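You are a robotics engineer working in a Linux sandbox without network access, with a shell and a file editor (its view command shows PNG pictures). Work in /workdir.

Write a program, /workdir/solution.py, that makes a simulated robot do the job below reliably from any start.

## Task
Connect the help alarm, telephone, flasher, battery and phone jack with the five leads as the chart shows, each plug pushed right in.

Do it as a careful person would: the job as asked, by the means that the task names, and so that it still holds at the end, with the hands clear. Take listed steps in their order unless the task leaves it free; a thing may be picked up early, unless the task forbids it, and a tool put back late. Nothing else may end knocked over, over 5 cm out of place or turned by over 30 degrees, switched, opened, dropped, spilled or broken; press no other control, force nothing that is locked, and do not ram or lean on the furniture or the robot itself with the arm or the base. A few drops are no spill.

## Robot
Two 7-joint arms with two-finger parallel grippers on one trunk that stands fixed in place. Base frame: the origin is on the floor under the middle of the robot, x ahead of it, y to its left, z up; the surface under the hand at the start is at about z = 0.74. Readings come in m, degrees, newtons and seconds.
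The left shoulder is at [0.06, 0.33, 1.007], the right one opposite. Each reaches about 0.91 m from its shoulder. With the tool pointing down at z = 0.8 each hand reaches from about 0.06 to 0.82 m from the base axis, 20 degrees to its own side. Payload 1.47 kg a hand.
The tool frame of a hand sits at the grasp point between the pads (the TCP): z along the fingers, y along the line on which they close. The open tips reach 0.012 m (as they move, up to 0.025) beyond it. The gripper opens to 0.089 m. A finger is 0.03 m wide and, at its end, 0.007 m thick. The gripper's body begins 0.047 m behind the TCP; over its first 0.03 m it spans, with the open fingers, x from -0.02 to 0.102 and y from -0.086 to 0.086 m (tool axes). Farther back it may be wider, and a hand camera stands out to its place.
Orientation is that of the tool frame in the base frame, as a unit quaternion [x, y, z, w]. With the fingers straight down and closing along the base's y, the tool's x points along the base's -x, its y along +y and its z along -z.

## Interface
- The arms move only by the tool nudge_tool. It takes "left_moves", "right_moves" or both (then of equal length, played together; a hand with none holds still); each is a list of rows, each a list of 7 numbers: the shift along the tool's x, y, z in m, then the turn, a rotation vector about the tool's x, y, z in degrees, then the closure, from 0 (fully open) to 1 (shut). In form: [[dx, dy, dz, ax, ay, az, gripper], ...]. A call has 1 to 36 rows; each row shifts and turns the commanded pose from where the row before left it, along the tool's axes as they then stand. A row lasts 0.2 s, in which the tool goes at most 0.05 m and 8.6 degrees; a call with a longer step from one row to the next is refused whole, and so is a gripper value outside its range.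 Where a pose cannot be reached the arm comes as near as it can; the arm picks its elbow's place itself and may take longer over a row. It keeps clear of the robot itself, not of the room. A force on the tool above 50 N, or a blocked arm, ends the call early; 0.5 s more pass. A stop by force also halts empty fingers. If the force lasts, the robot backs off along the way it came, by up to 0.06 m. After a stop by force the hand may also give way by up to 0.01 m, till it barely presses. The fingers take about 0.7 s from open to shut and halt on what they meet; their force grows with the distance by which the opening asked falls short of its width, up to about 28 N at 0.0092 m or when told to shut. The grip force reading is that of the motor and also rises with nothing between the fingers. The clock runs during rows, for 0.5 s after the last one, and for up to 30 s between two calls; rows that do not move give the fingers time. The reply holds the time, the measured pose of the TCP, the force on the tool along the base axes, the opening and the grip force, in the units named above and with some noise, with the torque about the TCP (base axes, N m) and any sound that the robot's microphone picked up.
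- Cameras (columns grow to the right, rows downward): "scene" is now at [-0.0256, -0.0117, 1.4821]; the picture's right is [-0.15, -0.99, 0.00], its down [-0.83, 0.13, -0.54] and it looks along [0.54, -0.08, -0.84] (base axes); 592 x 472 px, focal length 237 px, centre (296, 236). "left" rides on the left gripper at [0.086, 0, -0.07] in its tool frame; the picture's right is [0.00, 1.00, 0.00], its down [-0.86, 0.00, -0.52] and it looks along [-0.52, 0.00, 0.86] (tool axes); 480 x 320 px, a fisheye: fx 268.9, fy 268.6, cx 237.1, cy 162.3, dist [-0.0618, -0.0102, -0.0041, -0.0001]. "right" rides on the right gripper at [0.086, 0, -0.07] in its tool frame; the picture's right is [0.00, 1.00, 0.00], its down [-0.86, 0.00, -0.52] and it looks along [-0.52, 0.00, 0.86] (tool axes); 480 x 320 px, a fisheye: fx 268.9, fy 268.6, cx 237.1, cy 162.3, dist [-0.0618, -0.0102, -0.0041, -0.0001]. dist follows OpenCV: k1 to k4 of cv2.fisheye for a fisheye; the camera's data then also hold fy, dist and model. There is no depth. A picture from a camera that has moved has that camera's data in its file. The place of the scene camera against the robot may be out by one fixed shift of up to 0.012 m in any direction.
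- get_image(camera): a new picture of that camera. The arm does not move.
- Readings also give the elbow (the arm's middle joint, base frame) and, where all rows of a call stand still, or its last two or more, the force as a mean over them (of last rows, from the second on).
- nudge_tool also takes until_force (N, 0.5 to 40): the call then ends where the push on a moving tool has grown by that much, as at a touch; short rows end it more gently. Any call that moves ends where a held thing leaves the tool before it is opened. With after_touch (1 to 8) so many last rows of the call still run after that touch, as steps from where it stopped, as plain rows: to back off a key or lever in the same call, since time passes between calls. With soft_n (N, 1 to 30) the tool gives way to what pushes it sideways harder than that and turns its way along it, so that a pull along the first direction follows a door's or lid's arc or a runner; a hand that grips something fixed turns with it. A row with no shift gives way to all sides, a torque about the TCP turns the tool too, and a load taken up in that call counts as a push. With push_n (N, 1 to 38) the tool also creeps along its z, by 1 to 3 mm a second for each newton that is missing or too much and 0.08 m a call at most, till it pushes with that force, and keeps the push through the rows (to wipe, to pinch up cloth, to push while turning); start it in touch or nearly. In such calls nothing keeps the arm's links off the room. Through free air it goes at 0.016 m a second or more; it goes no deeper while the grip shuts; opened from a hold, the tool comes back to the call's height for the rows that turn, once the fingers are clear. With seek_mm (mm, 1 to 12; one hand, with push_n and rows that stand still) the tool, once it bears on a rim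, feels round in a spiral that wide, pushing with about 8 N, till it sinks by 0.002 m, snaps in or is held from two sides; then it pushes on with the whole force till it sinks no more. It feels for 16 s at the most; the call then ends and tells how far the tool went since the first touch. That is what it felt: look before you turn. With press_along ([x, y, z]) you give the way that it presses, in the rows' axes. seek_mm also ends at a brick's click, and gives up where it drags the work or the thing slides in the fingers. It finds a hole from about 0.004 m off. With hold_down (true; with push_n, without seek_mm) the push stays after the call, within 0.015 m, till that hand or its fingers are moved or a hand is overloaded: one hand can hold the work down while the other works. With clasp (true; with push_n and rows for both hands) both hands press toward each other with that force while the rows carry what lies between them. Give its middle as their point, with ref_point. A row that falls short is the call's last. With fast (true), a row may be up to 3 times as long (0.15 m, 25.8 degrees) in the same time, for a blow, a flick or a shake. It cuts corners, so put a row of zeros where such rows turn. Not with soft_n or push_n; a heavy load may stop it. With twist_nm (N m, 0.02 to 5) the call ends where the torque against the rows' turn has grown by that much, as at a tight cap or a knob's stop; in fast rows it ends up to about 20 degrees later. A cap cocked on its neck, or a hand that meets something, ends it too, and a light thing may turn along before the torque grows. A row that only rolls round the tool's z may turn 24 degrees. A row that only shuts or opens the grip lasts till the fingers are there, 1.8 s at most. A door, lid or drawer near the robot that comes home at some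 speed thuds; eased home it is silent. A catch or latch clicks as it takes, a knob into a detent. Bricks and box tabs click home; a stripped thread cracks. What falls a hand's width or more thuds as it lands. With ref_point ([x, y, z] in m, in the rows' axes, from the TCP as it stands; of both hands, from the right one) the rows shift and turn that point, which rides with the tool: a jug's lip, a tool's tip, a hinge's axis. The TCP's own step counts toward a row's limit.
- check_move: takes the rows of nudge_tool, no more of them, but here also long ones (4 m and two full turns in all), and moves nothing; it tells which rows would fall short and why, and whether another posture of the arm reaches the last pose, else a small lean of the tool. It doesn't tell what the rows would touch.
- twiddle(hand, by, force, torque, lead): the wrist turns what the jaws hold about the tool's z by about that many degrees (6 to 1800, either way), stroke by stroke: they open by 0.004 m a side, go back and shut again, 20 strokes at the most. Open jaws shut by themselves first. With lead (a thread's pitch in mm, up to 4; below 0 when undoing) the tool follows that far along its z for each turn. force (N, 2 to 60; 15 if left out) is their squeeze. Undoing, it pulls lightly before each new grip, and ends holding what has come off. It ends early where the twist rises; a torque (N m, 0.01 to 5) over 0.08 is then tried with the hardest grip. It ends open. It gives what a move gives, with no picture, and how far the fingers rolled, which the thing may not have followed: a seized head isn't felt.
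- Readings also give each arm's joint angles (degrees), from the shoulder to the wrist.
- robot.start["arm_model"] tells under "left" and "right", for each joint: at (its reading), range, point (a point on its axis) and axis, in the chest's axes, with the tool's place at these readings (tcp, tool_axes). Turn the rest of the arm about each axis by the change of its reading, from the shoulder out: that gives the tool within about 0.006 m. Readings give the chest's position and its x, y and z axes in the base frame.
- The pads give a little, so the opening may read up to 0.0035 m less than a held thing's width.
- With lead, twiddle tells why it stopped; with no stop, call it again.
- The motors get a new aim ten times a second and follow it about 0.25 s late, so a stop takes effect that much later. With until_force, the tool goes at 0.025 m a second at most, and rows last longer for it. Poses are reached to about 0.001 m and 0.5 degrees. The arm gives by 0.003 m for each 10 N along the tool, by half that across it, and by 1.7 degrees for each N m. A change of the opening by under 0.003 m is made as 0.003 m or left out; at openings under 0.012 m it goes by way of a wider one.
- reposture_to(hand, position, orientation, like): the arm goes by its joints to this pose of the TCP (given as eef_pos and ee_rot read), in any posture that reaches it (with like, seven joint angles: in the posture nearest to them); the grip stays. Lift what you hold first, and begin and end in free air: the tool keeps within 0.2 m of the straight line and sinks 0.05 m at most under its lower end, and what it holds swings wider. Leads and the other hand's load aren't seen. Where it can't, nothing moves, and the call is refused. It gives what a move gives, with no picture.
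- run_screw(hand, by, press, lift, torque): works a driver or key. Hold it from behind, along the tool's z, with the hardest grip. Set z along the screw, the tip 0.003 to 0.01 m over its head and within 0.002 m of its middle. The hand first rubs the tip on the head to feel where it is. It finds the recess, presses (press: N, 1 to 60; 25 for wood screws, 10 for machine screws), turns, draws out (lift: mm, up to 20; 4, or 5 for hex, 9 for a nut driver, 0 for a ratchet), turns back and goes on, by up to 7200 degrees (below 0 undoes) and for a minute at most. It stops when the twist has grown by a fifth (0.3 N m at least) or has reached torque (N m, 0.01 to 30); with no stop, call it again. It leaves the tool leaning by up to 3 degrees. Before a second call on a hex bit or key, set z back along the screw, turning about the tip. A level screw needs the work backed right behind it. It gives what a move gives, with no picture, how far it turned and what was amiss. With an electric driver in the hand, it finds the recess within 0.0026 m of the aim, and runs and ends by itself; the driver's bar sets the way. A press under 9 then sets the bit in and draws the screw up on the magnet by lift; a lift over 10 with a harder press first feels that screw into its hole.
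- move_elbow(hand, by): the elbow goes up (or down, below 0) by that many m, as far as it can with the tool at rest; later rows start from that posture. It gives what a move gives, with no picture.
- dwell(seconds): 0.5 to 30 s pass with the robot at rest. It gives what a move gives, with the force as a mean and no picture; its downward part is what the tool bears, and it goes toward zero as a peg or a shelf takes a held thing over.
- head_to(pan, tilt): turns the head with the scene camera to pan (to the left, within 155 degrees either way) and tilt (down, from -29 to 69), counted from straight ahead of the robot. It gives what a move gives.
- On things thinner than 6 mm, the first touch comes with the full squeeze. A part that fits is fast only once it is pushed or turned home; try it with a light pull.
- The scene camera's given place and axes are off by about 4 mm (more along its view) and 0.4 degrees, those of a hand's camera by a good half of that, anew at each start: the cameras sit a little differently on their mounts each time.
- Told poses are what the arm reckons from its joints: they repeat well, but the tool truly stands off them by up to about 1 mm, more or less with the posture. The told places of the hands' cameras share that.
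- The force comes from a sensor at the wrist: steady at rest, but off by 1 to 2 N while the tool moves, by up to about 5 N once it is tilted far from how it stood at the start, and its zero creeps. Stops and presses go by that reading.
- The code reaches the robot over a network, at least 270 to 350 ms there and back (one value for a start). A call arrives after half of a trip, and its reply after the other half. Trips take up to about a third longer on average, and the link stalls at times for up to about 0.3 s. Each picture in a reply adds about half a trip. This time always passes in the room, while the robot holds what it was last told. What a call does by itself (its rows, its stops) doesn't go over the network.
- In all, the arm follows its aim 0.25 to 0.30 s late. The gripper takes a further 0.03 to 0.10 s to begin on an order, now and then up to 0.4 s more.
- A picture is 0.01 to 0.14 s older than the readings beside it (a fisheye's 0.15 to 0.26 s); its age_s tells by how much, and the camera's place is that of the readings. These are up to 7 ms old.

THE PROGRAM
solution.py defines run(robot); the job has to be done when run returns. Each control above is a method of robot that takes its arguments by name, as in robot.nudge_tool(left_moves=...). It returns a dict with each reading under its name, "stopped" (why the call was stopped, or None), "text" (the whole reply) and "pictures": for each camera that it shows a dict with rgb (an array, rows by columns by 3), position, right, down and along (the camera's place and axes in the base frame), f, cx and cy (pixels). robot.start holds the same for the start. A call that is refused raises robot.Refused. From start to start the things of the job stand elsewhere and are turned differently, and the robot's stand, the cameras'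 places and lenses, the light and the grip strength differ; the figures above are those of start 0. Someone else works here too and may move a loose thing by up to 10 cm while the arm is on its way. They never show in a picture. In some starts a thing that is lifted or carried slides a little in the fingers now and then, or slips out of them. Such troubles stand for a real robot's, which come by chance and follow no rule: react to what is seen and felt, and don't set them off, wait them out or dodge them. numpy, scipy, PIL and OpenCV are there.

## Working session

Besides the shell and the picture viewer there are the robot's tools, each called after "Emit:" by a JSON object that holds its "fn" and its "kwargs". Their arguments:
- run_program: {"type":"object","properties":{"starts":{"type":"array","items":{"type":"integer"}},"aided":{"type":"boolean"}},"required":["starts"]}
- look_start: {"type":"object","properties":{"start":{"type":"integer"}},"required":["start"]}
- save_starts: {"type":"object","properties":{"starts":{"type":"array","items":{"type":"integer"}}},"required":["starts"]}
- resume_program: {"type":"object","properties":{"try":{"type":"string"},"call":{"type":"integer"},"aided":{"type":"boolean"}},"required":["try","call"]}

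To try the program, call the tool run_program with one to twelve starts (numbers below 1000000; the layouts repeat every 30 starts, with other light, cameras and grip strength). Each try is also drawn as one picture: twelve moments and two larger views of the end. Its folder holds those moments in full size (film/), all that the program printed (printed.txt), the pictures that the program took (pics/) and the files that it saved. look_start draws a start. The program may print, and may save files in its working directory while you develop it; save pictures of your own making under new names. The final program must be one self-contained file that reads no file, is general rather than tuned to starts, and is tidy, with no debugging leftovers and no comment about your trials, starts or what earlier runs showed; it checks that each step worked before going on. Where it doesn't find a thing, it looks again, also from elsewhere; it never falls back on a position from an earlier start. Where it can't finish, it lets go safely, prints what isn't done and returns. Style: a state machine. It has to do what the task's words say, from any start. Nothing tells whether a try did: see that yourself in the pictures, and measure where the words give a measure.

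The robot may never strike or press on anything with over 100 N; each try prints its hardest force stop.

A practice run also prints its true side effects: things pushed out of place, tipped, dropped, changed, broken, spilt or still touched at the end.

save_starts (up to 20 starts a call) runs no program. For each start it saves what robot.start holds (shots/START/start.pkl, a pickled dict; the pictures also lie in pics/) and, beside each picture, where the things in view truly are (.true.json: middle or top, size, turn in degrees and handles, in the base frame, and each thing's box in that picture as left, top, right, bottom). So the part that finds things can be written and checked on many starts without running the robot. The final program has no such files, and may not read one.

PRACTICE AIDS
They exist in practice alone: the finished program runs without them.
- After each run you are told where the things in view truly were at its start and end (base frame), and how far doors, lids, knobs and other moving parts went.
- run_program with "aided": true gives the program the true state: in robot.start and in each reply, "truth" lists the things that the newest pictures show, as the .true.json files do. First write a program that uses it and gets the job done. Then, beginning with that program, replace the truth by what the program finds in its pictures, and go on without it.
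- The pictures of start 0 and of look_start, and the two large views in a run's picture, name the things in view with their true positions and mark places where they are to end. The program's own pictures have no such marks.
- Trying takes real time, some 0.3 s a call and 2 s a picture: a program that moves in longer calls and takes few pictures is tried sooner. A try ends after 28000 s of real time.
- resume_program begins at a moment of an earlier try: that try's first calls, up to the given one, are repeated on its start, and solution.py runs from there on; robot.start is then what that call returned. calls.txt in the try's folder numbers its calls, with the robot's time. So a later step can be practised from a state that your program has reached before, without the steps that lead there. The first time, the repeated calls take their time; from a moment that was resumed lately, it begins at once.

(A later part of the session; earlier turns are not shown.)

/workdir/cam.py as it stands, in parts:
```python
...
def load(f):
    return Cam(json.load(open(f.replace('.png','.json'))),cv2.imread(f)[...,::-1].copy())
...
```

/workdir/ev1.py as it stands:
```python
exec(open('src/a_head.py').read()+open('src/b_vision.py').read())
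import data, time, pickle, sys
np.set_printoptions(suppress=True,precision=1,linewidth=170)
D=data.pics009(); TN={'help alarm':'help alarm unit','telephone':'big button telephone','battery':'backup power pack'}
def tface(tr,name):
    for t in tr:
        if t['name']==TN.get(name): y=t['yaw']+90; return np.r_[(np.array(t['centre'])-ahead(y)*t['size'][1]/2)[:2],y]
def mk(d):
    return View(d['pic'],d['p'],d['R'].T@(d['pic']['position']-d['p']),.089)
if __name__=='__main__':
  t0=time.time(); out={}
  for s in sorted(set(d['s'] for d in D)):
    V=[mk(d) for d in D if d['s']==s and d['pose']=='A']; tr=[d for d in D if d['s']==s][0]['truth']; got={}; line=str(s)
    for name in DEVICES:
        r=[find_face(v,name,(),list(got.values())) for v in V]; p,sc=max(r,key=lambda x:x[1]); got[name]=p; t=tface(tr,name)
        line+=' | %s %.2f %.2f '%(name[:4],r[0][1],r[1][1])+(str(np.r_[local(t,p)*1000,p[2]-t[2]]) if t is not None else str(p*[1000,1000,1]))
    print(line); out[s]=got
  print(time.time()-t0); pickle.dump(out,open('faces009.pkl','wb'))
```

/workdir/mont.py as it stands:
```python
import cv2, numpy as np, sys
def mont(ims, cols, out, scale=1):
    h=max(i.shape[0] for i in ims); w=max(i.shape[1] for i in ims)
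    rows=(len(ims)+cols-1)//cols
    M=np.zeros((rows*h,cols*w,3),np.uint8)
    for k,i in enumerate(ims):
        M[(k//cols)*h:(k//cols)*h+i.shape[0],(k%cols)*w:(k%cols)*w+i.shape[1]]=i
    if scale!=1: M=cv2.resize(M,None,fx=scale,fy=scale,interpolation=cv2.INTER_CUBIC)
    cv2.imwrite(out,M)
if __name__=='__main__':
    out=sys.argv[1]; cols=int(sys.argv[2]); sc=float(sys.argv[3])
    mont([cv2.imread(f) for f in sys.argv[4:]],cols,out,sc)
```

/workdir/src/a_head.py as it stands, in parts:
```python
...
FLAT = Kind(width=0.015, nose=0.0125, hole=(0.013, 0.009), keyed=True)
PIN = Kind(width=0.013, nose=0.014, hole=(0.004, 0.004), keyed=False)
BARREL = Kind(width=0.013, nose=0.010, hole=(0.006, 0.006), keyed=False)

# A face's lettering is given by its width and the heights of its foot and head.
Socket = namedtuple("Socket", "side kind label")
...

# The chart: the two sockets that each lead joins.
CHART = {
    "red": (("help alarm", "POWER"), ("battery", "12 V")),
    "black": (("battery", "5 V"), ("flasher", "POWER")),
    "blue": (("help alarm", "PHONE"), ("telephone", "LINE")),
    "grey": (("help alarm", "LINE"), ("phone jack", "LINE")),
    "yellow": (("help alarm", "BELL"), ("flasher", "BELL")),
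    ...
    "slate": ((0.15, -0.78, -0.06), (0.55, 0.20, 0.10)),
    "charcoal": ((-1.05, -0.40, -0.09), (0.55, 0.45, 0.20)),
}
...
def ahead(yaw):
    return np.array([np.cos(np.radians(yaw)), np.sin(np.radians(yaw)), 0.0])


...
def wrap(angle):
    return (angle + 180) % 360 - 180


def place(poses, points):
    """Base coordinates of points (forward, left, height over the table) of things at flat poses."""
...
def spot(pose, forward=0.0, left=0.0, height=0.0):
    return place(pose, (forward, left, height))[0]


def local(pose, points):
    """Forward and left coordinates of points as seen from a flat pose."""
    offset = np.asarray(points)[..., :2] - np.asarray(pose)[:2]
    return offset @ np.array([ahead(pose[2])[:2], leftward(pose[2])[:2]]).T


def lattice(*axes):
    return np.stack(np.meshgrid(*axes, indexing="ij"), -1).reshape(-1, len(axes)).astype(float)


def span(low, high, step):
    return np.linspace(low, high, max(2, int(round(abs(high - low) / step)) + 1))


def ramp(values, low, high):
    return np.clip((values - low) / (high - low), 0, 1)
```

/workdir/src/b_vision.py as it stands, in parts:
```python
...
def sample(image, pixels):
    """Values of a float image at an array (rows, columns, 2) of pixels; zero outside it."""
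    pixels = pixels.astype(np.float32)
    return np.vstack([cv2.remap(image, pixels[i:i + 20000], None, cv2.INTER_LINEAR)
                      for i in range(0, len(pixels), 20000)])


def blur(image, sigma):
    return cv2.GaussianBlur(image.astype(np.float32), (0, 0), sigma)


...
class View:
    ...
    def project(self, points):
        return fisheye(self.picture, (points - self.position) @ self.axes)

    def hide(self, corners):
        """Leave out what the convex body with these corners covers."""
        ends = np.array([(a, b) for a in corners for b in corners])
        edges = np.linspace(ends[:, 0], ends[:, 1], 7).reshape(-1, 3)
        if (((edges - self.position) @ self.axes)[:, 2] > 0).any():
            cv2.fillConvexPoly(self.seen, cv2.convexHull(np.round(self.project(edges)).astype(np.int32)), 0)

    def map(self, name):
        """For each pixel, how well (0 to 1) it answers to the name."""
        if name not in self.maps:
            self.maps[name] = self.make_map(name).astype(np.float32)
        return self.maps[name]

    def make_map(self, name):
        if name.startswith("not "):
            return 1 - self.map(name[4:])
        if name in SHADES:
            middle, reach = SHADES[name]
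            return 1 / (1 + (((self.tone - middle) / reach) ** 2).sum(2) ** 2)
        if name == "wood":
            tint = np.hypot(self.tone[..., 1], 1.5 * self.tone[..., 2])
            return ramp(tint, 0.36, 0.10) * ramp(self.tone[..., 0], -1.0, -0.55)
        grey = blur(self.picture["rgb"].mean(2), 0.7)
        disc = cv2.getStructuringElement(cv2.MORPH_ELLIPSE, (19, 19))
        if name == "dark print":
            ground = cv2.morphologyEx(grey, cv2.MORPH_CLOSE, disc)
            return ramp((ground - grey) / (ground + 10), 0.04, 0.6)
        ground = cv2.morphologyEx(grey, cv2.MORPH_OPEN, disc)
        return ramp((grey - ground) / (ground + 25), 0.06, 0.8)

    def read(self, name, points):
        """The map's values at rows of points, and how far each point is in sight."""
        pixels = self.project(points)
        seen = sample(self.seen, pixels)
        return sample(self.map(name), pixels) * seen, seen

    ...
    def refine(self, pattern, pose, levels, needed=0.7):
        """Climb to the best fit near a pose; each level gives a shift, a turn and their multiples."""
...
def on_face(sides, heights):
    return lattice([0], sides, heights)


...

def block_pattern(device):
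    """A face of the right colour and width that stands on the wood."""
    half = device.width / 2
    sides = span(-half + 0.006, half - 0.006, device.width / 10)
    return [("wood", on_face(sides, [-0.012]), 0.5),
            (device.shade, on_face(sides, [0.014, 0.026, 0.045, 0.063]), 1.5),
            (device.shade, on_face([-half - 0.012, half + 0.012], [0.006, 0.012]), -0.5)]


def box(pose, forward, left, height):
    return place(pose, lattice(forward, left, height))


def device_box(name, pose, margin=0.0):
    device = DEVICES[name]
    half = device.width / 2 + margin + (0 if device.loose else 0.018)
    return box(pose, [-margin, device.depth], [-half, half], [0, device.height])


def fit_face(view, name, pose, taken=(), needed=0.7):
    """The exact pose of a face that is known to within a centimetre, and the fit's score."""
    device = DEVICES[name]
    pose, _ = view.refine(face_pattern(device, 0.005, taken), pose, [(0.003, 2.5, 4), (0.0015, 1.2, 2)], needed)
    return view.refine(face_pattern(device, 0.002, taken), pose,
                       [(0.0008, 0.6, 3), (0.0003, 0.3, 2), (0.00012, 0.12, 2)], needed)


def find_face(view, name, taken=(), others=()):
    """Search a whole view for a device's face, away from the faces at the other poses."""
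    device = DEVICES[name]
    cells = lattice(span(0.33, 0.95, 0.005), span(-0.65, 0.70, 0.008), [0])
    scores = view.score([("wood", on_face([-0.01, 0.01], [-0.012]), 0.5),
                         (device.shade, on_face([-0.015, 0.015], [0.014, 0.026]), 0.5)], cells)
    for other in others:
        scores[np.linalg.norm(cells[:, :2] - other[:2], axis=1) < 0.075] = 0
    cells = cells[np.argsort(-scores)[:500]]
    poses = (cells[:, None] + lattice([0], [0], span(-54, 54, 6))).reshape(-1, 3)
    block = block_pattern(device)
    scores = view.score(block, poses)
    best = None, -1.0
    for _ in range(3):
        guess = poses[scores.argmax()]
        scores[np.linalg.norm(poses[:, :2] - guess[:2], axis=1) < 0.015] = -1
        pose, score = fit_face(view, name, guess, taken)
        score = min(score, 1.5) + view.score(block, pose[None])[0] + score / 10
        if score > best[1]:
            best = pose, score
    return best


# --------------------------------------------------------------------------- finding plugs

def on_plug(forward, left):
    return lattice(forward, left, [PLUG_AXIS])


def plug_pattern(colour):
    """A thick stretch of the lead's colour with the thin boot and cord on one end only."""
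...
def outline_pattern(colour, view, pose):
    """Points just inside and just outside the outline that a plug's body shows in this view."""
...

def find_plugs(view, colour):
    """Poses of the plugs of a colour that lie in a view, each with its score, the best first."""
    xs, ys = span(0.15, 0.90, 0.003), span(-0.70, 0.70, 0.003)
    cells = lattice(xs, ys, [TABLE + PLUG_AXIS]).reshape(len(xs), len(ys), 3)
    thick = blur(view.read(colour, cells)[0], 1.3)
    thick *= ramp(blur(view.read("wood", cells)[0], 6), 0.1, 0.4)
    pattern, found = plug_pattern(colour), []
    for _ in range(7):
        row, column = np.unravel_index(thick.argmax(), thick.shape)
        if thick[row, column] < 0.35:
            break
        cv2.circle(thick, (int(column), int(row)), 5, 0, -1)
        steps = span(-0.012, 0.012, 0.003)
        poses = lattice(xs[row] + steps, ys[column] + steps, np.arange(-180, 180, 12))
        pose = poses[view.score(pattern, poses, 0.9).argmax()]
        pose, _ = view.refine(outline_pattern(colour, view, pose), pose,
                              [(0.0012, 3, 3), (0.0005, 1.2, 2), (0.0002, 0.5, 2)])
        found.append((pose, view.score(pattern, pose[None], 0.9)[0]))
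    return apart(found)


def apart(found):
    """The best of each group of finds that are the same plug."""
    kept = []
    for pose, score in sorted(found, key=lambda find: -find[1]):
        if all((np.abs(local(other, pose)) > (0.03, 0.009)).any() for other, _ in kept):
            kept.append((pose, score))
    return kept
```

View /workdir/v/m.png

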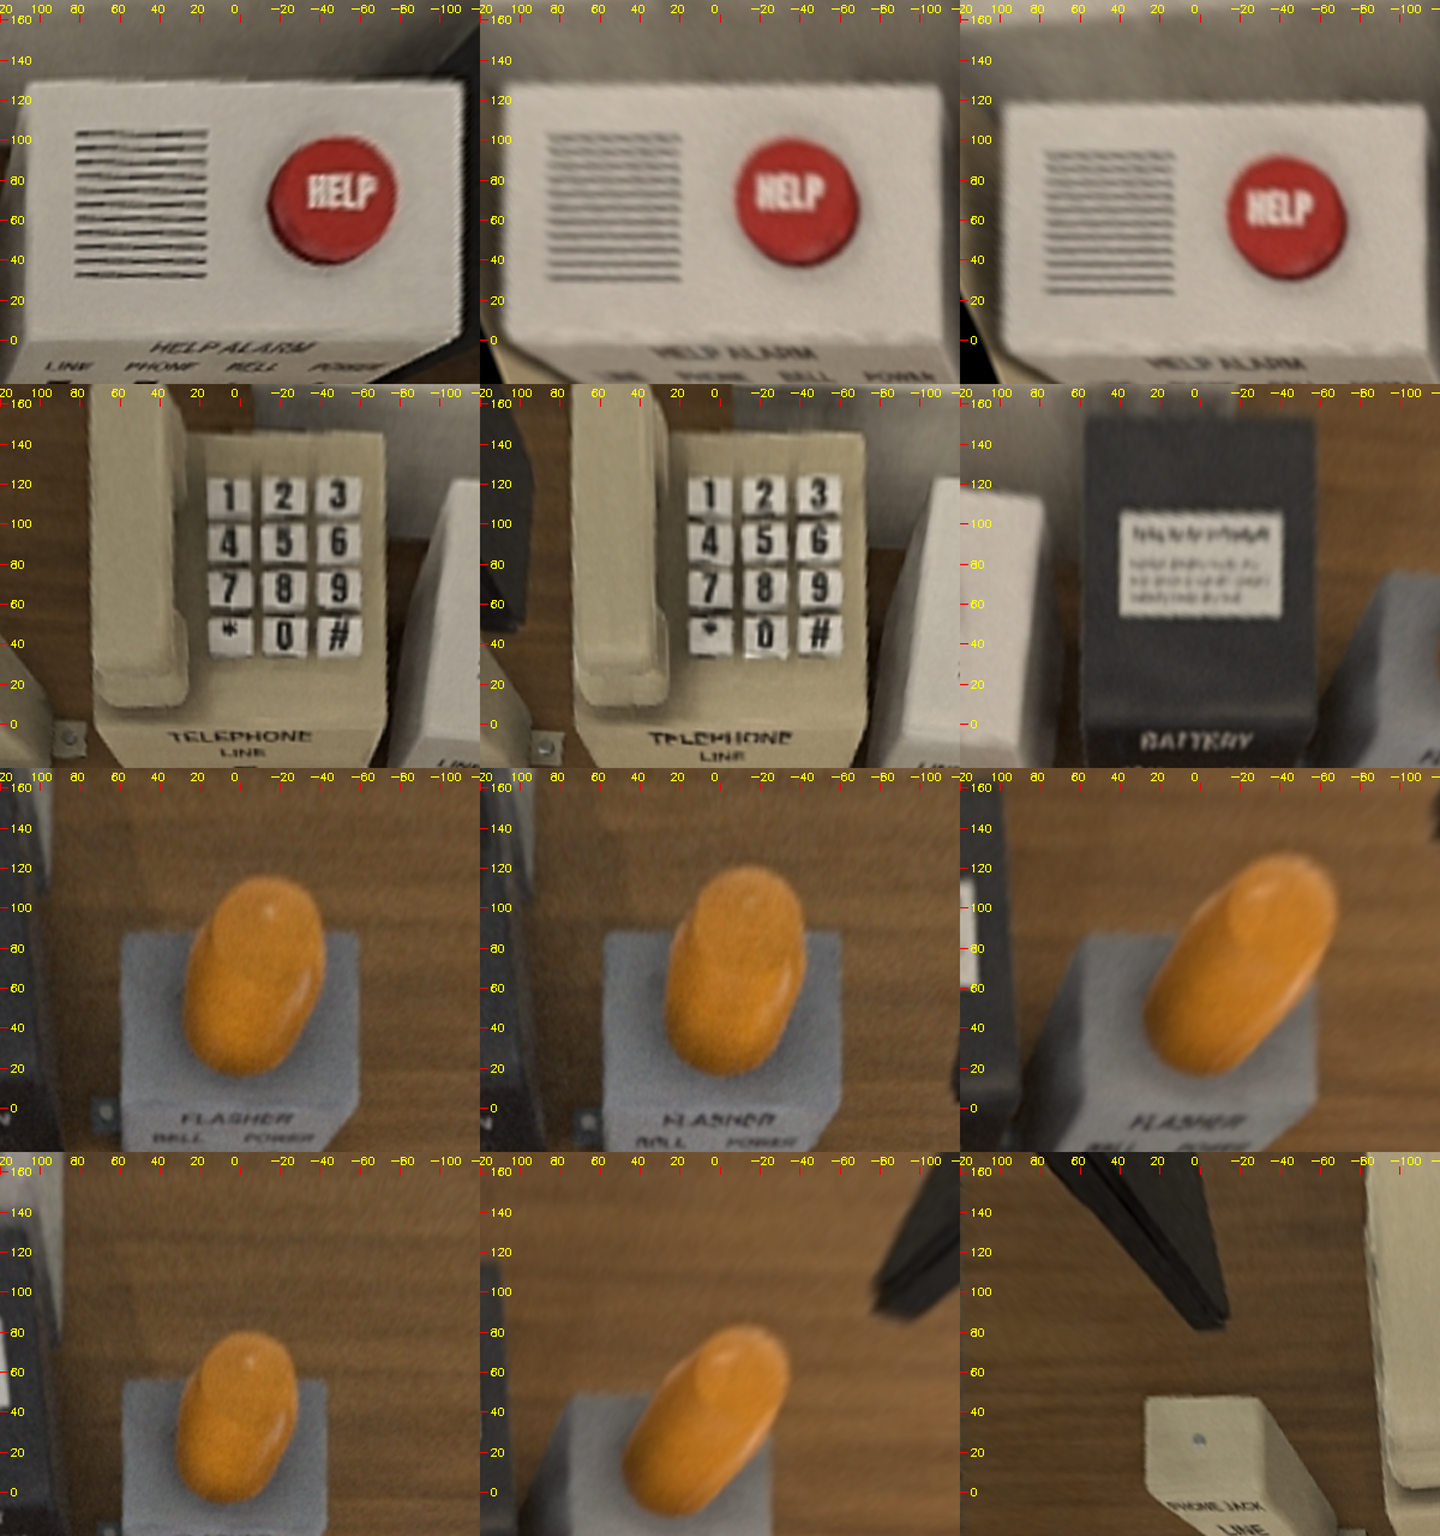

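```bash
cd /workdir; python3 - <<'E'
import re
s=open('src/a_head.py').read()
a=s.index("# A face's lettering"); b=s.index("# The chart:")
s=s[:a]+'''# Lettering is given by its width, foot and head; a mark on a device's top by its shade, its
# stretch forward and to the left of the face's middle, and its height.
Socket = namedtuple("Socket", "side kind label")
Device = namedtuple("Device", "shade width depth height foot loose title labels mark sockets")
DEVICES = {
    "help alarm": Device(
        "pale", 0.216, 0.13, 0.081, 0.005, True, (0.081, 0.068, 0.0765), (0.0505, 0.059),
        ("red", (0.046, 0.084), (-0.060, -0.024), 0.089),
        {"LINE": Socket(0.078, FLAT, 0.025), "PHONE": Socket(0.026, FLAT, 0.038),
         "BELL": Socket(-0.026, PIN, 0.029), "POWER": Socket(-0.078, BARREL, 0.038)}),
    "battery": Device(
        "charcoal", 0.114, 0.16, 0.087, 0.006, True, (0.057, 0.0725, 0.082), (0.051, 0.059),
        ("pale", (0.060, 0.098), (-0.034, 0.034), 0.087),
        {"12 V": Socket(0.028, BARREL, 0.022), "5 V": Socket(-0.028, BARREL, 0.016)}),
    "flasher": Device(
        "pale", 0.116, 0.09, 0.080, 0.002, False, (0.054, 0.066, 0.0745), (0.049, 0.057),
        ("orange", (0.030, 0.060), (-0.015, 0.015), 0.112),
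        {"BELL": Socket(0.028, PIN, 0.029), "POWER": Socket(-0.028, BARREL, 0.038)}),
    "telephone": Device(
        "pale", 0.146, 0.15, 0.081, 0.0055, True, (0.074, 0.0665, 0.075), (0.0505, 0.059),
        ("keys", (0.045, 0.105), (-0.050, 0.006), 0.085),
        {"LINE": Socket(0.0, FLAT, 0.025)}),
    "phone jack": Device(
        "pale", 0.057, 0.05, 0.080, 0.0025, False, (0.049, 0.068, 0.0735), (0.049, 0.0575),
        ("wood", (0.062, 0.075), (-0.020, 0.020), 0.080),
        {"LINE": Socket(0.0, FLAT, 0.025)}),
}

'''+s[b:]
a=s.index('    "beige"'); b=s.index('    "charcoal": (')
s=s[:a]+'''    "orange": ((0.15, 0.80, 0.08), (0.70, 0.50, 0.22)),
    "pale": ((0.45, -0.62, -0.05), (0.80, 0.45, 0.20)),
'''+s[b:]
open('src/a_head.py','w').write(s)
s=open('src/b_vision.py').read()
a=s.index("def block_pattern"); b=s.index("def box(")
s=s[:a]+'''def block_pattern(device):
    """A face of the right shade and width that stands on the wood, with the device's mark on top."""
    half = device.width / 2
    sides = np.linspace(-half + 0.006, half - 0.006, 8)
    shade, forward, left, height = device.mark
    return [("wood", on_face(sides, [-0.012]), 0.5),
            (device.shade, on_face(sides, [0.014, 0.026, 0.063]), 1.0),
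            ("wood", on_face([-half - 0.011, half + 0.011], [0.0, 0.008]), 0.3),
            (shade, lattice(np.linspace(*forward, 3), np.linspace(*left, 4), [height]), 0.7)]


'''+s[b:]
a=s.index("def find_face"); b=s.index("# --------------------------------------------------------------------------- finding plugs")
s=s[:a]+'''def find_face(view, name, taken=()):
    """Search a whole view for a device's face; gives its pose and a score (over 3 if it is plain)."""
    device = DEVICES[name]
    cells = lattice(span(0.30, 0.95, 0.006), span(-0.70, 0.70, 0.007), [0])
    scores = view.score([("wood", on_face([-0.01, 0.01], [-0.012]), 0.5),
                         (device.shade, on_face([-0.012, 0.012], [0.014, 0.026]), 0.5)], cells)
    cells = cells[np.argsort(-scores)[:2000]]
    poses = (cells[:, None] + lattice([0], [0], span(-56, 56, 7))).reshape(-1, 3)
    block = block_pattern(device)
    scores = view.score(block, poses)
    finds = []
    for _ in range(3):
        guess = poses[scores.argmax()]
        scores[np.linalg.norm(poses[:, :2] - guess[:2], axis=1) < 0.015] = -1
        pose, score = fit_face(view, name, guess, taken)
        finds.append((pose, 0.7 * score + view.score(block, pose[None])[0]))
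    return max(finds, key=lambda find: find[1])


'''+s[b:]
s=s.replace('''        grey = blur(self.picture["rgb"].mean(2), 0.7)
''','''        if name == "keys":
            return ramp(blur(self.map("dark print"), 5), 0.08, 0.25) * self.map("not wood")
        grey = blur(self.picture["rgb"].mean(2), 0.7)
''')
open('src/b_vision.py','w').write(s)
s=open('ev1.py').read()
s=s.replace("r=[find_face(v,name,(),list(got.values())) for v in V]","r=[find_face(v,name) for v in V]").replace("got[name]=p;","got[name]=p; [v.hide(device_box(name,p)) for v in V];")
open('ev1.py','w').write(s)
E
python3 ev1.py
cat > ev2.py <<'E'
from ev1 import *
TT=pickle.load(open('tt.pkl','rb')); F=pickle.load(open('faces009.pkl','rb'))
OFF={'grey':-.0015,'blue':-.0015,'red':0,'black':0,'yellow':-.002}
def tplugs(tr,c): return [np.r_[(np.array(t['centre'])+ahead(t['yaw']+90)*OFF[c])[:2],t['yaw']+90] for t in tr if t['name']==c+' plug']
if __name__=='__main__':
  E={c:[] for c in CHART}; t0=time.time()
  for d in D:
    if d['pose']=='A': continue
    v=mk(d)
    for n,p in F[d['s']].items(): v.hide(device_box(n,p,.002))
    for c in CHART:
        T=tplugs(TT[d['s']%30][c+' plug'],c); fo=find_plugs(v,c); hit=set()
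        for p,sc in fo:
            i=np.argmin([np.linalg.norm(p[:2]-t[:2]) for t in T]); t=T[i]; e=np.r_[local(t,p)*1000,wrap(p[2]-t[2])]
            if np.abs(e[:2]).max()<8 and abs(e[2])<20: E[c].append([*e,sc]); hit.add(i)
            elif sc>.7: print('false',d['s'],d['h'],d['pose'],c,'%.2f'%sc,p*[1000,1000,1],e,v.project(spot(p)))
        for i,t in enumerate(T):
            if i not in hit and v.read(c,place(t[None],on_plug([-.035,0,.03],[-.02,.02])))[1].min()>.5: print('miss',d['s'],d['h'],d['pose'],c,v.project(spot(t)))
  for c,e in E.items(): e=np.array(e); print(c,len(e),e.mean(0)[:3],e.std(0)[:3],np.abs(e).max(0)[:3],np.percentile(e[:,3],[0,5,25,50])*100)
  print(time.time()-t0)
E
python3 ev2.py
```

```text
31 | help 3.42 3.36 [549.5  21.5   5.4] | batt 1.90 3.71 [-0.7  0.7 -0.1] | flas 2.26 3.38 [ 609.9 -324.9    8.5] | tele 3.71 2.15 [-0.3 -0.9 -0.8] | phon 3.56 2.26 [505.2 386.6   8.2]
32 | help 3.46 2.29 [-2.4 -1.3  0. ] | batt 2.46 3.57 [ 1.5  1.5 -0.2] | flas 2.23 3.33 [ 539.7 -219.6    3.8] | tele 3.26 2.27 [-1.1 -1.3  0.4] | phon 3.07 2.48 [487.8 497.    3.2]
33 | help 3.30 3.32 [669.9  23.3 -12.9] | batt 3.37 3.68 [ 0.2 -1.2  0.3] | flas 2.16 3.60 [ 589.8 -326.9  -12.9] | tele 3.31 2.72 [-4.4 -2.6 -0.1] | phon 3.37 2.32 [746.4 374.4 -13.1]
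34 | help 3.34 3.46 [660.5   5.5  -7.1] | batt 3.38 3.73 [-0.7 -0.2  0.2] | flas 2.50 3.56 [ 594.3 -346.1   -6.6] | tele 3.64 3.31 [660.2 217.5   9.3] | phon 3.62 2.58 [682.  368.8  -6.3]
35 | help 3.25 3.50 [643.9  26.1   9.7] | batt 2.96 3.82 [-1.6 -1.5  0.2] | flas 2.43 3.53 [ 668.1 -329.9    4.6] | tele 3.62 2.21 [ 1.2 -0.7  0. ] | phon 3.57 2.32 [616.  389.2   3.7]
36 | help 3.52 3.49 [580.3  43.4   0.1] | batt 2.81 3.84 [-3.8 -1.9  0.5] | flas 2.41 3.59 [ 556.  -309.7   -1.9] | tele 3.81 2.28 [-1.9 -0.8 -0.4] | phon 3.61 2.27 [583.  408.   -1.5]
41 | help 3.05 3.47 [-1.2 -1.1 -0.1] | batt 1.92 3.66 [-0.3 -1.1  0.6] | flas 2.24 3.32 [ 560.6 -414.6    0.4] | tele 3.54 2.67 [-0.5 -0.8 -0.3] | phon 3.46 2.26 [556.8 304.1   0.1]
49 | help 3.29 3.25 [674.8  31.5  -9.8] | batt 3.36 3.57 [-2.4 -1.4 -0.4] | flas 2.36 3.49 [ 610.3 -327.9  -11.9] | tele 3.30 2.50 [735.8 233.6 -12.7] | phon 3.42 2.46 [766.7 374.6 -13.6]
51 | help 3.44 3.49 [683.1   3.3 -11.6] | batt 3.49 3.73 [-0.3 -1.3 -0.1] | flas 2.28 3.65 [ 609.4 -348.   -12.3] | tele 3.54 2.86 [740.4 208.  -12.2] | phon 3.63 2.51 [759.1 352.9 -10.7]
56 | help 3.01 3.55 [-0.2 -0.6  0.9] | batt 1.90 3.53 [ 3.2 -1.9  0.5] | flas 2.26 3.18 [ 507.5 -440.3   -3.8] | tele 3.73 2.99 [556.1 128.8  -5.8] | phon 3.61 2.26 [555.7 279.2  -4.6]
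57 | help 3.57 2.10 [-0.5 -0.3  0.1] | batt 3.56 3.63 [612.5  14.2   7.7] | flas 3.14 3.45 [ 638.3 -138.1   12.9] | tele 3.25 2.20 [-1.   0.9 -0.3] | phon 2.98 2.19 [483.1 564.7  13. ]
58 | help 3.13 3.36 [702.2  47.3  16.9] | batt 3.19 3.72 [-0.3 -2.6  0.4] | flas 2.75 3.26 [ 765.9 -306.    11. ] | tele 3.63 2.45 [-3.1 -0.7  0.3] | phon 3.62 2.11 [613.6 398.8  12.4]
28.933547019958496
false 31 left B red 0.71 [402.1  26.5  24. ] [-69.6   5.3   6. ] [109.2  33.3]
false 31 right B red 0.74 [ 451.2  -64.4 -169.3] [-51.1   3.6 172.7] [340.2  74.5]
false 31 right B yellow 0.74 [ 404.4 -321.4 -170.5] [-64.8   6.4 165.5] [122.9  68.7]
false 31 left C black 0.71 [ 552.4  665.1 -102.2] [ 163.4  800.2 -110.2] [460.3 163.1]
false 31 left C grey 0.72 [866.3 275.3   6. ] [415.1 -12.1  -8. ] [210.4 245.8]
false 32 left B red 0.72 [386.9 137.3 170.8] [ -43.8   -4.4 -171.2] [199.4  25.9]
false 32 right B grey 0.73 [ 806.   -84.5 -182. ] [ 229.8 -395.9  156. ] [315.3 266.1]
false 32 right B yellow 0.73 [ 355.4 -267.6 -150.5] [ -46.2   -2.8 -172.5] [154.4  18.7]
false 33 right B black 0.79 [610.4 201.3 -20.8] [  4.  259.8  -1.8] [455.8 159.4]
false 33 right B black 0.79 [613.9 258.9  -6. ] [-11.4 315.3  13. ] [470.4 157.6]
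false 33 right B black 0.71 [593.6 107.6 -13.1] [ 18.6 165.7   5.9] [426.1 157.2]
false 33 right B grey 0.78 [604.3 110.5 -12.4] [ 8.3 -2.4 -2.4] [426.  162.4]
miss 33 right B grey [428.4 158.2]
false 33 right B yellow 0.75 [ 391.9 -186.1  -37.7] [-50.   -4.5 -12.7] [234.4  33.9]
false 33 left C red 0.71 [554.8 -13.7 152.5] [-47.5   7.4 163.5] [24.2 86.5]
false 33 left C black 0.72 [ 684.7  667.7 -116. ] [-77.5 724.9 -97. ] [420.9 209.6]
false 33 right C red 0.72 [ 566.    69.3 -178.4] [ -53.1  -10.  -166.4] [388.5 106.5]
false 33 right C black 0.76 [608.  198.8 -28.2] [  2.6 256.7  -9.2] [448.2 128.5]
false 33 right C black 0.71 [593.4 108.7 -12.1] [ 18.2 166.7   6.9] [408.3 123. ]
false 33 right C black 0.70 [ 599.   258.4 -160.7] [ -25.3  310.  -141.7] [470.4 123.1]
false 33 right C grey 0.81 [623.5 219.5  11.9] [ 8.7  7.9 21.9] [453.1 135.6]
miss 33 right C grey [452.7 131. ]
false 34 left B red 0.70 [479.7  61.5 157.1] [-63.6   7.6 167.1] [134.   96.3]
false 34 left B grey 0.75 [387.9 544.5 -84.7] [-129.2  355.5  -88.7] [459.7 101.2]
false 34 right B red 0.73 [ 389.1  -37.5 -182.3] [-139.5  -10.3 -171.3] [358.7  25.5]
false 34 right B red 0.73 [467.5 -38.9 162. ] [-62.3   3.3 173. ] [360.   86.3]
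false 34 right B black 0.73 [539.9 192.5  -8.5] [117.7 159.1 -21.5] [462.4 127.8]
false 34 right B grey 0.82 [550.2 212.   21.7] [ 9.6 12.5 17.7] [466.8 132.5]
false 34 right B yellow 0.78 [ 427.3 -239.2  -10.2] [-47.6   3.5  11.8] [191.4  70. ]
false 34 right B yellow 0.77 [ 447.2 -153.3  170.5] [ -47.1   -3.7 -171.5] [268.9  76. ]
false 34 left C red 0.74 [489.1  60.8 155.3] [-54.2   8.6 165.3] [59.6 37. ]
false 34 left C black 0.71 [ 591.2  652.8 -105.6] [ 271.2  596.  -118.6] [445.4 177.5]
false 34 left C black 0.70 [ 697.1  643.4 -119.5] [ 372.4  563.1 -132.5] [411.3 211.8]
false 34 right C red 0.76 [ 484.    49.  -178.8] [ -57.2   -4.  -168.8] [389.   39.4]
false 34 right C black 0.75 [ 457.5   11.3 -167.5] [ -3.3   1.  179.5] [356.6  11.7]
false 34 right C yellow 0.78 [ 427.8 -238.7  146.5] [-47.4   4.1 168.5] [83.2 25.7]
false 35 left B red 0.71 [ 481.    39.3 -185.5] [-70.    5.1 166.5] [117.1  94.5]
false 35 left B black 0.82 [ 573.4 -106.1  158. ] [ -1.5  -1.2 162. ] [ 46.5 147.1]
false 35 left B black 0.78 [ 568.  -209.3  170.2] [  0.4  -5.3 174.2] [ 11.3 139.4]
miss 35 left B black [ 47.1 148. ]
miss 35 left B black [ 12.8 139.6]
false 35 right B grey 0.82 [ 351.1 -352.4  109.3] [-282.6 -394.    97.3] [96.7 34.9]
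false 35 right B yellow 0.74 [ 478.3 -368.2 -172.2] [-63.4   1.8 172.8] [110.6 126.7]
false 35 left C red 0.72 [ 497.    42.9 -189.5] [-53.6   6.4 162.5] [48.6 42.7]
false 35 left C black 0.72 [ 575.2  656.  -104.5] [ -52.9  759.2 -100.5] [451.3 171.8]
false 35 right C red 0.75 [ 512.6  -60.1 -180.5] [-52.6   2.3 171.5] [283.   68.4]
false 35 right C red 0.74 [480.1  27.   -3.2] [-72.6  -7.  -11.2] [368.5  36.9]
false 35 right C grey 0.72 [538.4 190.   11.6] [13.7 -2.6 -0.4] [460.   90.4]
false 35 right C yellow 0.73 [ 460.3 -267.4 -182.3] [-54.5   4.4 162.7] [75.6 63.1]
false 36 left B red 0.73 [472.7 -23.4  14.5] [-42.1   4.3   9.5] [77.8 89.3]
false 36 right B red 0.75 [ 463.   -26.4 -182.3] [-52.    2.2 172.7] [366.1  83.7]
false 36 right B red 0.70 [ 457.6   73.6 -185.4] [-48.3   2.8 169.6] [422.3  80.1]
false 36 left C black 0.72 [ 677.8  672.1 -117. ] [ 454.8  664.2 -136. ] [424.5 207.1]
false 36 left C black 0.71 [ 575.4  677.5 -104.2] [ 359.7  702.7 -123.2] [455.6 173.6]
false 36 left C blue 0.73 [455.8 177.7 174.6] [ -0.5  -2.5 179.6] [162.1   6.9]
false 36 right C red 0.71 [ 460.3   65.3 -161.8] [ -46.3   -5.7 -166.8] [401.   21.5]
false 36 right C black 0.72 [ 451.4 -207.9 -174.5] [-45.4   5.2 166.5] [116.3  37.3]
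false 41 left B black 0.72 [432.1 575.4 -91.2] [ 516.5  590.6 -131.2] [459.1 127.3]
false 41 right B yellow 0.74 [ 327.5 -340.6   35.5] [-53.3   2.4  14.5] [99.8 16. ]
false 41 left C black 0.72 [ 537.3  575.3 -102.8] [ 597.1  522.9 -142.8] [441.  150.5]
false 41 left C black 0.71 [ 627.   569.6 -135.5] [ 662.1  460.9 -175.5] [409.5 187.2]
false 41 left C blue 0.75 [ 427.9  308.7 -150. ] [ -2.3  -0.4 179. ] [324.7  10.8]
false 41 left C grey 0.72 [459.5 143.4  59.9] [13.8 -0.6 25.9] [133.5   9.4]
false 49 left B red 0.72 [430.9  64.4 -64.2] [-171.5    0.2  -38.2] [134.3  57.2]
false 49 left B black 0.73 [ 537.4 -208.7  133. ] [ -5.2  -0.2 162. ] [  7.8 124.4]
false 49 left B yellow 0.75 [395.6 -53.2 -46.2] [-124.4    1.1  -13.2] [60.9 35. ]
false 49 right B yellow 0.77 [387.6 -41.6 135. ] [-137.4    6.5  168. ] [354.9  25.9]
false 49 left C black 0.72 [ 702.5  667.8 -117.5] [-286.4  746.6  -88.5] [416.1 213.4]
false 49 right C red 0.74 [533.6   5.  166.8] [ -53.2   -8.1 -167.2] [345.5  83.8]
false 49 right C grey 0.70 [671.8 230.4  -4.8] [ 3.9  9.7 24.2] [450.8 159.4]
false 51 left B black 0.80 [ 595.2 -178.1  161.3] [ -2.   -4.5 171.3] [ 22.8 153.9]
false 51 left B black 0.72 [ 690.7  640.7 -117.7] [ -50.2  818.4 -107.7] [421.9 235.3]
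miss 51 left B black [ 24.4 155.5]
false 51 right B black 0.73 [652.8 207.2 -20.4] [-12.2 384.9 -10.4] [452.9 180.2]
false 51 right B blue 0.77 [ 628.3  268.1 -135. ] [  -0.9   -8.6 -111. ] [471.6 165.5]
false 51 right B yellow 0.75 [ 454.9 -227.8  -58. ] [-51.8  -4.7 -11. ] [202.7  94.1]
false 51 right B yellow 0.72 [ 356.8 -260.6  126.5] [-94.    1.8 173.5] [159.6  20.5]
false 51 left C red 0.71 [ 531.7   52.2 -150.7] [ -49.    -6.2 -169.7] [57.1 71.2]
false 51 left C black 0.72 [ 590.1  665.  -106. ] [-153.5  824.8  -96. ] [447.  177.5]
false 51 right C red 0.74 [ 524.4   58.9 -171. ] [-53.7   2.5 170. ] [391.8  77.1]
false 51 right C black 0.78 [652.5 209.5 -14.5] [-12.9 387.1  -4.5] [447.8 152.8]
false 51 right C blue 0.76 [ 627.6  267.3 -142. ] [  -1.2   -9.7 -118. ] [472.1 139.3]
false 51 right C grey 0.81 [660.  228.4  19.7] [ 0.8  8.3 24.7] [453.1 155.2]
false 51 right C yellow 0.75 [ 454.5 -215.5  121.2] [-61.1   3.4 168.2] [109.1  43.7]
false 56 left B red 0.71 [ 375.1  -53.2 -153.5] [ -47.3   -2.7 -175.5] [63.  20.3]
false 56 left B black 0.73 [454.9 560.1 -93.5] [ 412.9  623.  -118.5] [454.1 137.3]
false 56 left B black 0.71 [ 559.6  552.  -108. ] [ 504.3  571.4 -133. ] [429.5 187.3]
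false 56 left B black 0.71 [392.   33.4   1.8] [133.3 172.2 -23.2] [115.2  26.2]
false 56 left B grey 0.83 [381.2 -85.3 -17.5] [ -0.3 -11.3 -17.5] [47.  27.7]
false 56 left B grey 0.79 [899.7  97.4 156.7] [518.2  71.4 156.7] [168.2 288.8]
false 56 right B yellow 0.73 [ 354.5 -330.6  158.5] [ -95.7    1.8 -177.5] [110.2  33. ]
false 56 left C black 0.71 [ 661.6  541.2 -121.2] [ 592.2  518.5 -146.2] [388.7 195.7]
false 56 left C black 0.71 [ 551.5  549.5 -123.5] [ 495.9  572.6 -148.5] [428.8 150.1]
false 56 left C black 0.70 [ 450.2  558.4 -105.2] [ 407.9  623.5 -130.2] [464.  100.1]
false 57 left B red 0.76 [ 442.   202.8 -154.8] [-60.    3.1 174.2] [248.6  75.4]
false 57 left B red 0.74 [ 406.5  167.4 -136.2] [-108.7   -8.9 -167.2] [221.7  41.5]
false 57 left B yellow 0.73 [ 382.2  -57.  -138.5] [ -46.    -3.5 -174.5] [58.5 25.4]
false 57 right B black 0.77 [ 519.6  166.1 -176.5] [  -3.9   -2.2 -159.5] [457.1 116.5]
miss 57 right B black [457.  118.9]
false 57 right B yellow 0.75 [ 417.6 -146.9   48.7] [-70.1   1.9  12.7] [273.   49.5]
false 57 right B yellow 0.72 [ 378.4  -59.9 -135.2] [ -50.8   -3.6 -171.2] [342.1  15.2]
false 58 left B red 0.73 [ 432.3   53.1 -136.7] [-194.5  -28.2 -133.7] [126.2  59.6]
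false 58 left B black 0.83 [ 616.6   16.5 -190.2] [ -9.3   2.  166.8] [109.1 182.1]
false 58 left B blue 0.71 [ 415.4  181.7 -169.3] [-169.5   -4.1  166.7] [235.4  53.3]
false 58 left B yellow 0.72 [ 723.3 -262.   147.5] [-10.7   1.6 163.5] [ 15.9 202. ]
false 58 right B grey 0.78 [ 449.1 -340.7  110.3] [-229.9 -391.3   96.3] [117.5 107. ]
false 58 right B grey 0.71 [ 432.2 -266.6  -79.2] [-228.5 -315.3  -93.2] [167.9  82.2]
false 58 left C red 0.74 [496.   88.7  12.7] [-132.7   10.8   15.7] [80.2 42. ]
false 58 left C black 0.82 [626.5 -82.  159.7] [ -5.4   3.2 156.7] [  8.4 126. ]
false 58 right C red 0.75 [ 531.    68.4 -172.2] [ -96.8   -7.6 -169.2] [395.   84.6]
false 58 right C red 0.73 [580.9  66.6 -12. ] [-46.8  -6.9  -9. ] [386.  120.6]
false 58 right C yellow 0.76 [ 655.  -239.9  151.8] [-82.3   4.  167.8] [151.2 185.6]
red 76 [-0.9 -1.1 -0.4] [1.4 1.5 1.2] [4.1 4.3 4.2] [81.2 89.1 94.3 95.4]
black 56 [ 0.5 -0.8 -0.1] [1.4 1.3 1.9] [4.3 4.  7.5] [64.9 79.6 89.2 94.3]
blue 45 [-1.3 -0.5  2.1] [1.7 2.1 4.5] [ 5.   6.2 19.1] [73.3 80.9 92.8 96.3]
grey 69 [ 2.1 -0.9  0.1] [2.2 1.7 2.5] [6.7 5.8 7.6] [67.8 78.8 87.8 96.6]
yellow 44 [-0.4 -1.8 -2.2] [2.9 1.5 5.1] [ 7.   6.4 16. ] [63.7 72.1 92.  95.4]
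22.003483057022095
```

```bash
cd /workdir; python3 - <<'E'
s=open('src/b_vision.py').read()
a=s.index("def find_plugs"); b=s.index("def apart")
s=s[:a]+'''def plug_score(view, colour, pose):
    """From 0 to 1: how surely a plug of this colour lies at the pose."""
    def share(name, forward, left):
        return view.score([(name, on_plug(forward, left), 1.0)], pose[None], 0.8)[0]

    body = span(-0.010, 0.010, 0.002)
    thick = min(share(colour, body, [side * 0.004]) for side in (-1, 1))
    on_table = min(share("wood", span(-0.04, 0.01, 0.01), side * span(0.018, 0.04, 0.007)) for side in (-1, 1))
    return view.score(plug_pattern(colour), pose[None], 0.9)[0] * ramp(thick, 0.25, 0.7) * ramp(on_table, 0.1, 0.4)


def find_plugs(view, colour):
    """Poses of the plugs of a colour that lie in a view, each with its score, the best first."""
    xs, ys = span(0.15, 0.90, 0.003), span(-0.70, 0.70, 0.003)
    cells = lattice(xs, ys, [TABLE + PLUG_AXIS]).reshape(len(xs), len(ys), 3)
    thick = blur(view.read(colour, cells)[0], 1.3) * ramp(blur(view.read("wood", cells)[0], 6), 0.1, 0.4)
    thick *= view.sharpness(cells) > 0
    found = []
    for _ in range(7):
        row, column = np.unravel_index(thick.argmax(), thick.shape)
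        if thick[row, column] < 0.4:
            break
        cv2.circle(thick, (int(column), int(row)), 5, 0, -1)
        steps = span(-0.012, 0.012, 0.003)
        poses = lattice(xs[row] + steps, ys[column] + steps, np.arange(-180, 180, 12))
        pose = poses[view.score(plug_pattern(colour), poses, 0.9).argmax()]
        pose, _ = view.refine(outline_pattern(colour, view, pose), pose,
                              [(0.0012, 3, 3), (0.0005, 1.2, 2), (0.0002, 0.5, 2)])
        found.append((pose, plug_score(view, colour, pose) * (0.8 + 0.2 * view.sharpness(spot(pose)))))
    return apart(found)


'''+s[b:]
s=s.replace('''    def hide(self, corners):''','''    def sharpness(self, points):
        """1 for points near the camera and the picture's middle, falling to 0 where small things blur."""
        radius = np.linalg.norm(self.project(points) - (self.picture["cx"], self.picture["cy"]), axis=-1)
        return ramp(radius, 215, 130) * ramp(np.linalg.norm(points - self.position, axis=-1), 0.55, 0.33)

    def hide(self, corners):''')
open('src/b_vision.py','w').write(s)
s=open('ev2.py').read()
s=s.replace("elif sc>.7:","elif sc>.45:").replace(".min()>.5: print",".min()>.5 and v.sharpness(spot(t))>.1: print").replace("[0,5,25,50]","[0,3,10,25,50]")
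open('ev2.py','w').write(s)
E
python3 ev2.py | tail -30; python3 - <<'E'
import pickle,numpy as np
st=pickle.load(open('/workdir/shots/0/start.pkl','rb'))
for h in ('left','right'): print(h,{k:np.round(v,3).tolist() for k,v in st['arm_model'][h].items()})
E
```

```text
false 33 right C grey 0.50 [623.5 219.5  11.9] [ 8.7  7.9 21.9] [453.1 135.6]
false 34 right C black 0.64 [ 457.5   11.3 -167.5] [ -3.3   1.  179.5] [356.6  11.7]
false 35 left B black 0.67 [ 573.4 -106.1  158. ] [ -1.5  -1.2 162. ] [ 46.5 147.1]
miss 35 left B black [ 47.1 148. ]
false 36 left C blue 0.66 [455.8 177.7 174.6] [ -0.5  -2.5 179.6] [162.1   6.9]
false 41 left C blue 0.67 [ 427.9  308.7 -150. ] [ -2.3  -0.4 179. ] [324.7  10.8]
false 41 right C red 0.65 [ 448.3 -125.6 -172. ] [  0.2  -0.7 178. ] [199.5  10.6]
miss 49 right C grey [422.3 136.7]
false 51 left B black 0.64 [ 595.2 -178.1  161.3] [ -2.   -4.5 171.3] [ 22.8 153.9]
false 51 right C black 0.50 [652.5 209.5 -14.5] [-12.9 387.1  -4.5] [447.8 152.8]
false 58 left B black 0.67 [ 628.8  -85.6 -192.4] [ -3.2  -0.5 164.6] [ 60.2 179. ]
miss 58 left B black [ 60.9 180.6]
false 58 left C black 0.71 [ 622.6   15.7 -192.4] [ -3.4   0.9 164.6] [ 48.8 129.6]
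miss 58 left C black [ 49.  131.4]
red 72 [-0.9 -1.1 -0.4] [1.3 1.4 1.2] [3.8 4.3 4.2] [65.3 74.4 78.  81.  87.2]
black 50 [ 0.4 -0.8 -0.1] [1.3 1.3 1.6] [2.8 4.  7.5] [ 0.  59.  72.  82.2 91.6]
blue 38 [-1.3 -0.6  1.4] [1.3 1.8 3.6] [4.6 4.1 9.8] [ 0.  71.6 81.9 86.9 93. ]
grey 59 [ 1.8 -0.9  0.2] [2.1 1.5 2.2] [6.7 4.8 7.6] [ 0.  23.7 58.4 76.2 90.1]
yellow 38 [-1.1 -2.  -2.6] [2.  1.3 3. ] [ 6.7  6.4 12.4] [52.9 60.7 72.7 78.7 89.2]
21.388211727142334Traceback (most recent call last):
  File "<stdin>", line 3, in <module>
    return _wrapfunc(a, 'round', decimals=decimals, out=out)
    return _wrapit(obj, method, *args, **kwds)
    result = getattr(arr, method)(*args, **kwds)
numpy._core._exceptions._UFuncOutputCastingError: Cannot cast ufunc 'multiply' output from dtype('float64') to dtype('bool') with casting rule 'same_kind'
```

```bash
cd /workdir; cat > vis3.py <<'E'
from ev2 import *
from mont import mont
ims=[]
for s,h,po,c,xy in [(35,'left','B','black',(573,-106)),(58,'left','B','black',(628,-85)),(58,'left','C','black',(622,15)),(49,'right','C','grey',(640,130)),(33,'right','C','grey',(623,219)),(56,'right','B','grey',(390,0))]:
    d=[d for d in D if d['s']==s and d['h']==h and d['pose']==po][0]; v=mk(d)
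    P=lattice(xy[0]/1000+span(.06,-.06,.0005),xy[1]/1000+span(.06,-.06,.0005),[.7465]).reshape(241,241,3)
    ims.append(sample(d['pic']['rgb'].astype(np.float32),v.project(P))[...,::-1].astype(np.uint8))
    ims.append((np.dstack([v.read(c,P)[0],v.read('wood',P)[0]*.5,1-v.read('wood',P)[1]])*255).astype(np.uint8))
mont(ims,6,'v/m.png',1)
st=pickle.load(open('/workdir/shots/0/start.pkl','rb')); print(st['arm_model']['left'])
E
python3 vis3.py
```

```text
{'at': [36.62, -12.92, 1.27, 111.98, 0.23, 80.94, -142.21], 'range': [[-175.0, 175.0], [-116.0, 118.0], [-175.0, 175.0], [-3.0, 181.0], [-175.0, 175.0], [-95.0, 178.0], [-175.0, 175.0]], 'point': [[0.06, 0.33, 0.0], [0.06, 0.33, 0.0], [0.0074, 0.3691, 0.2856], [0.0478, 0.3376, 0.2973], [0.3244, 0.1225, 0.3199], [0.3244, 0.1225, 0.3199], [0.3845, 0.076, 0.2229]], 'axis': [[0.0, 0.0, -1.0], [0.5965, 0.8026, 0.0], [0.1794, -0.1333, -0.9747], [0.6136, 0.7896, 0.0049], [-0.7802, 0.6054, 0.1576], [0.6131, 0.79, 0.001], [-0.0006, -0.0008, 1.0]], 'slides': [False, False, False, False, False, False, False], 'tcp': [0.3846, 0.0761, 0.0731], 'tool_axes': [[-1.0, 0.0005, -0.0006], [0.0005, 1.0, 0.0008], [0.0006, 0.0008, -1.0]]}
```

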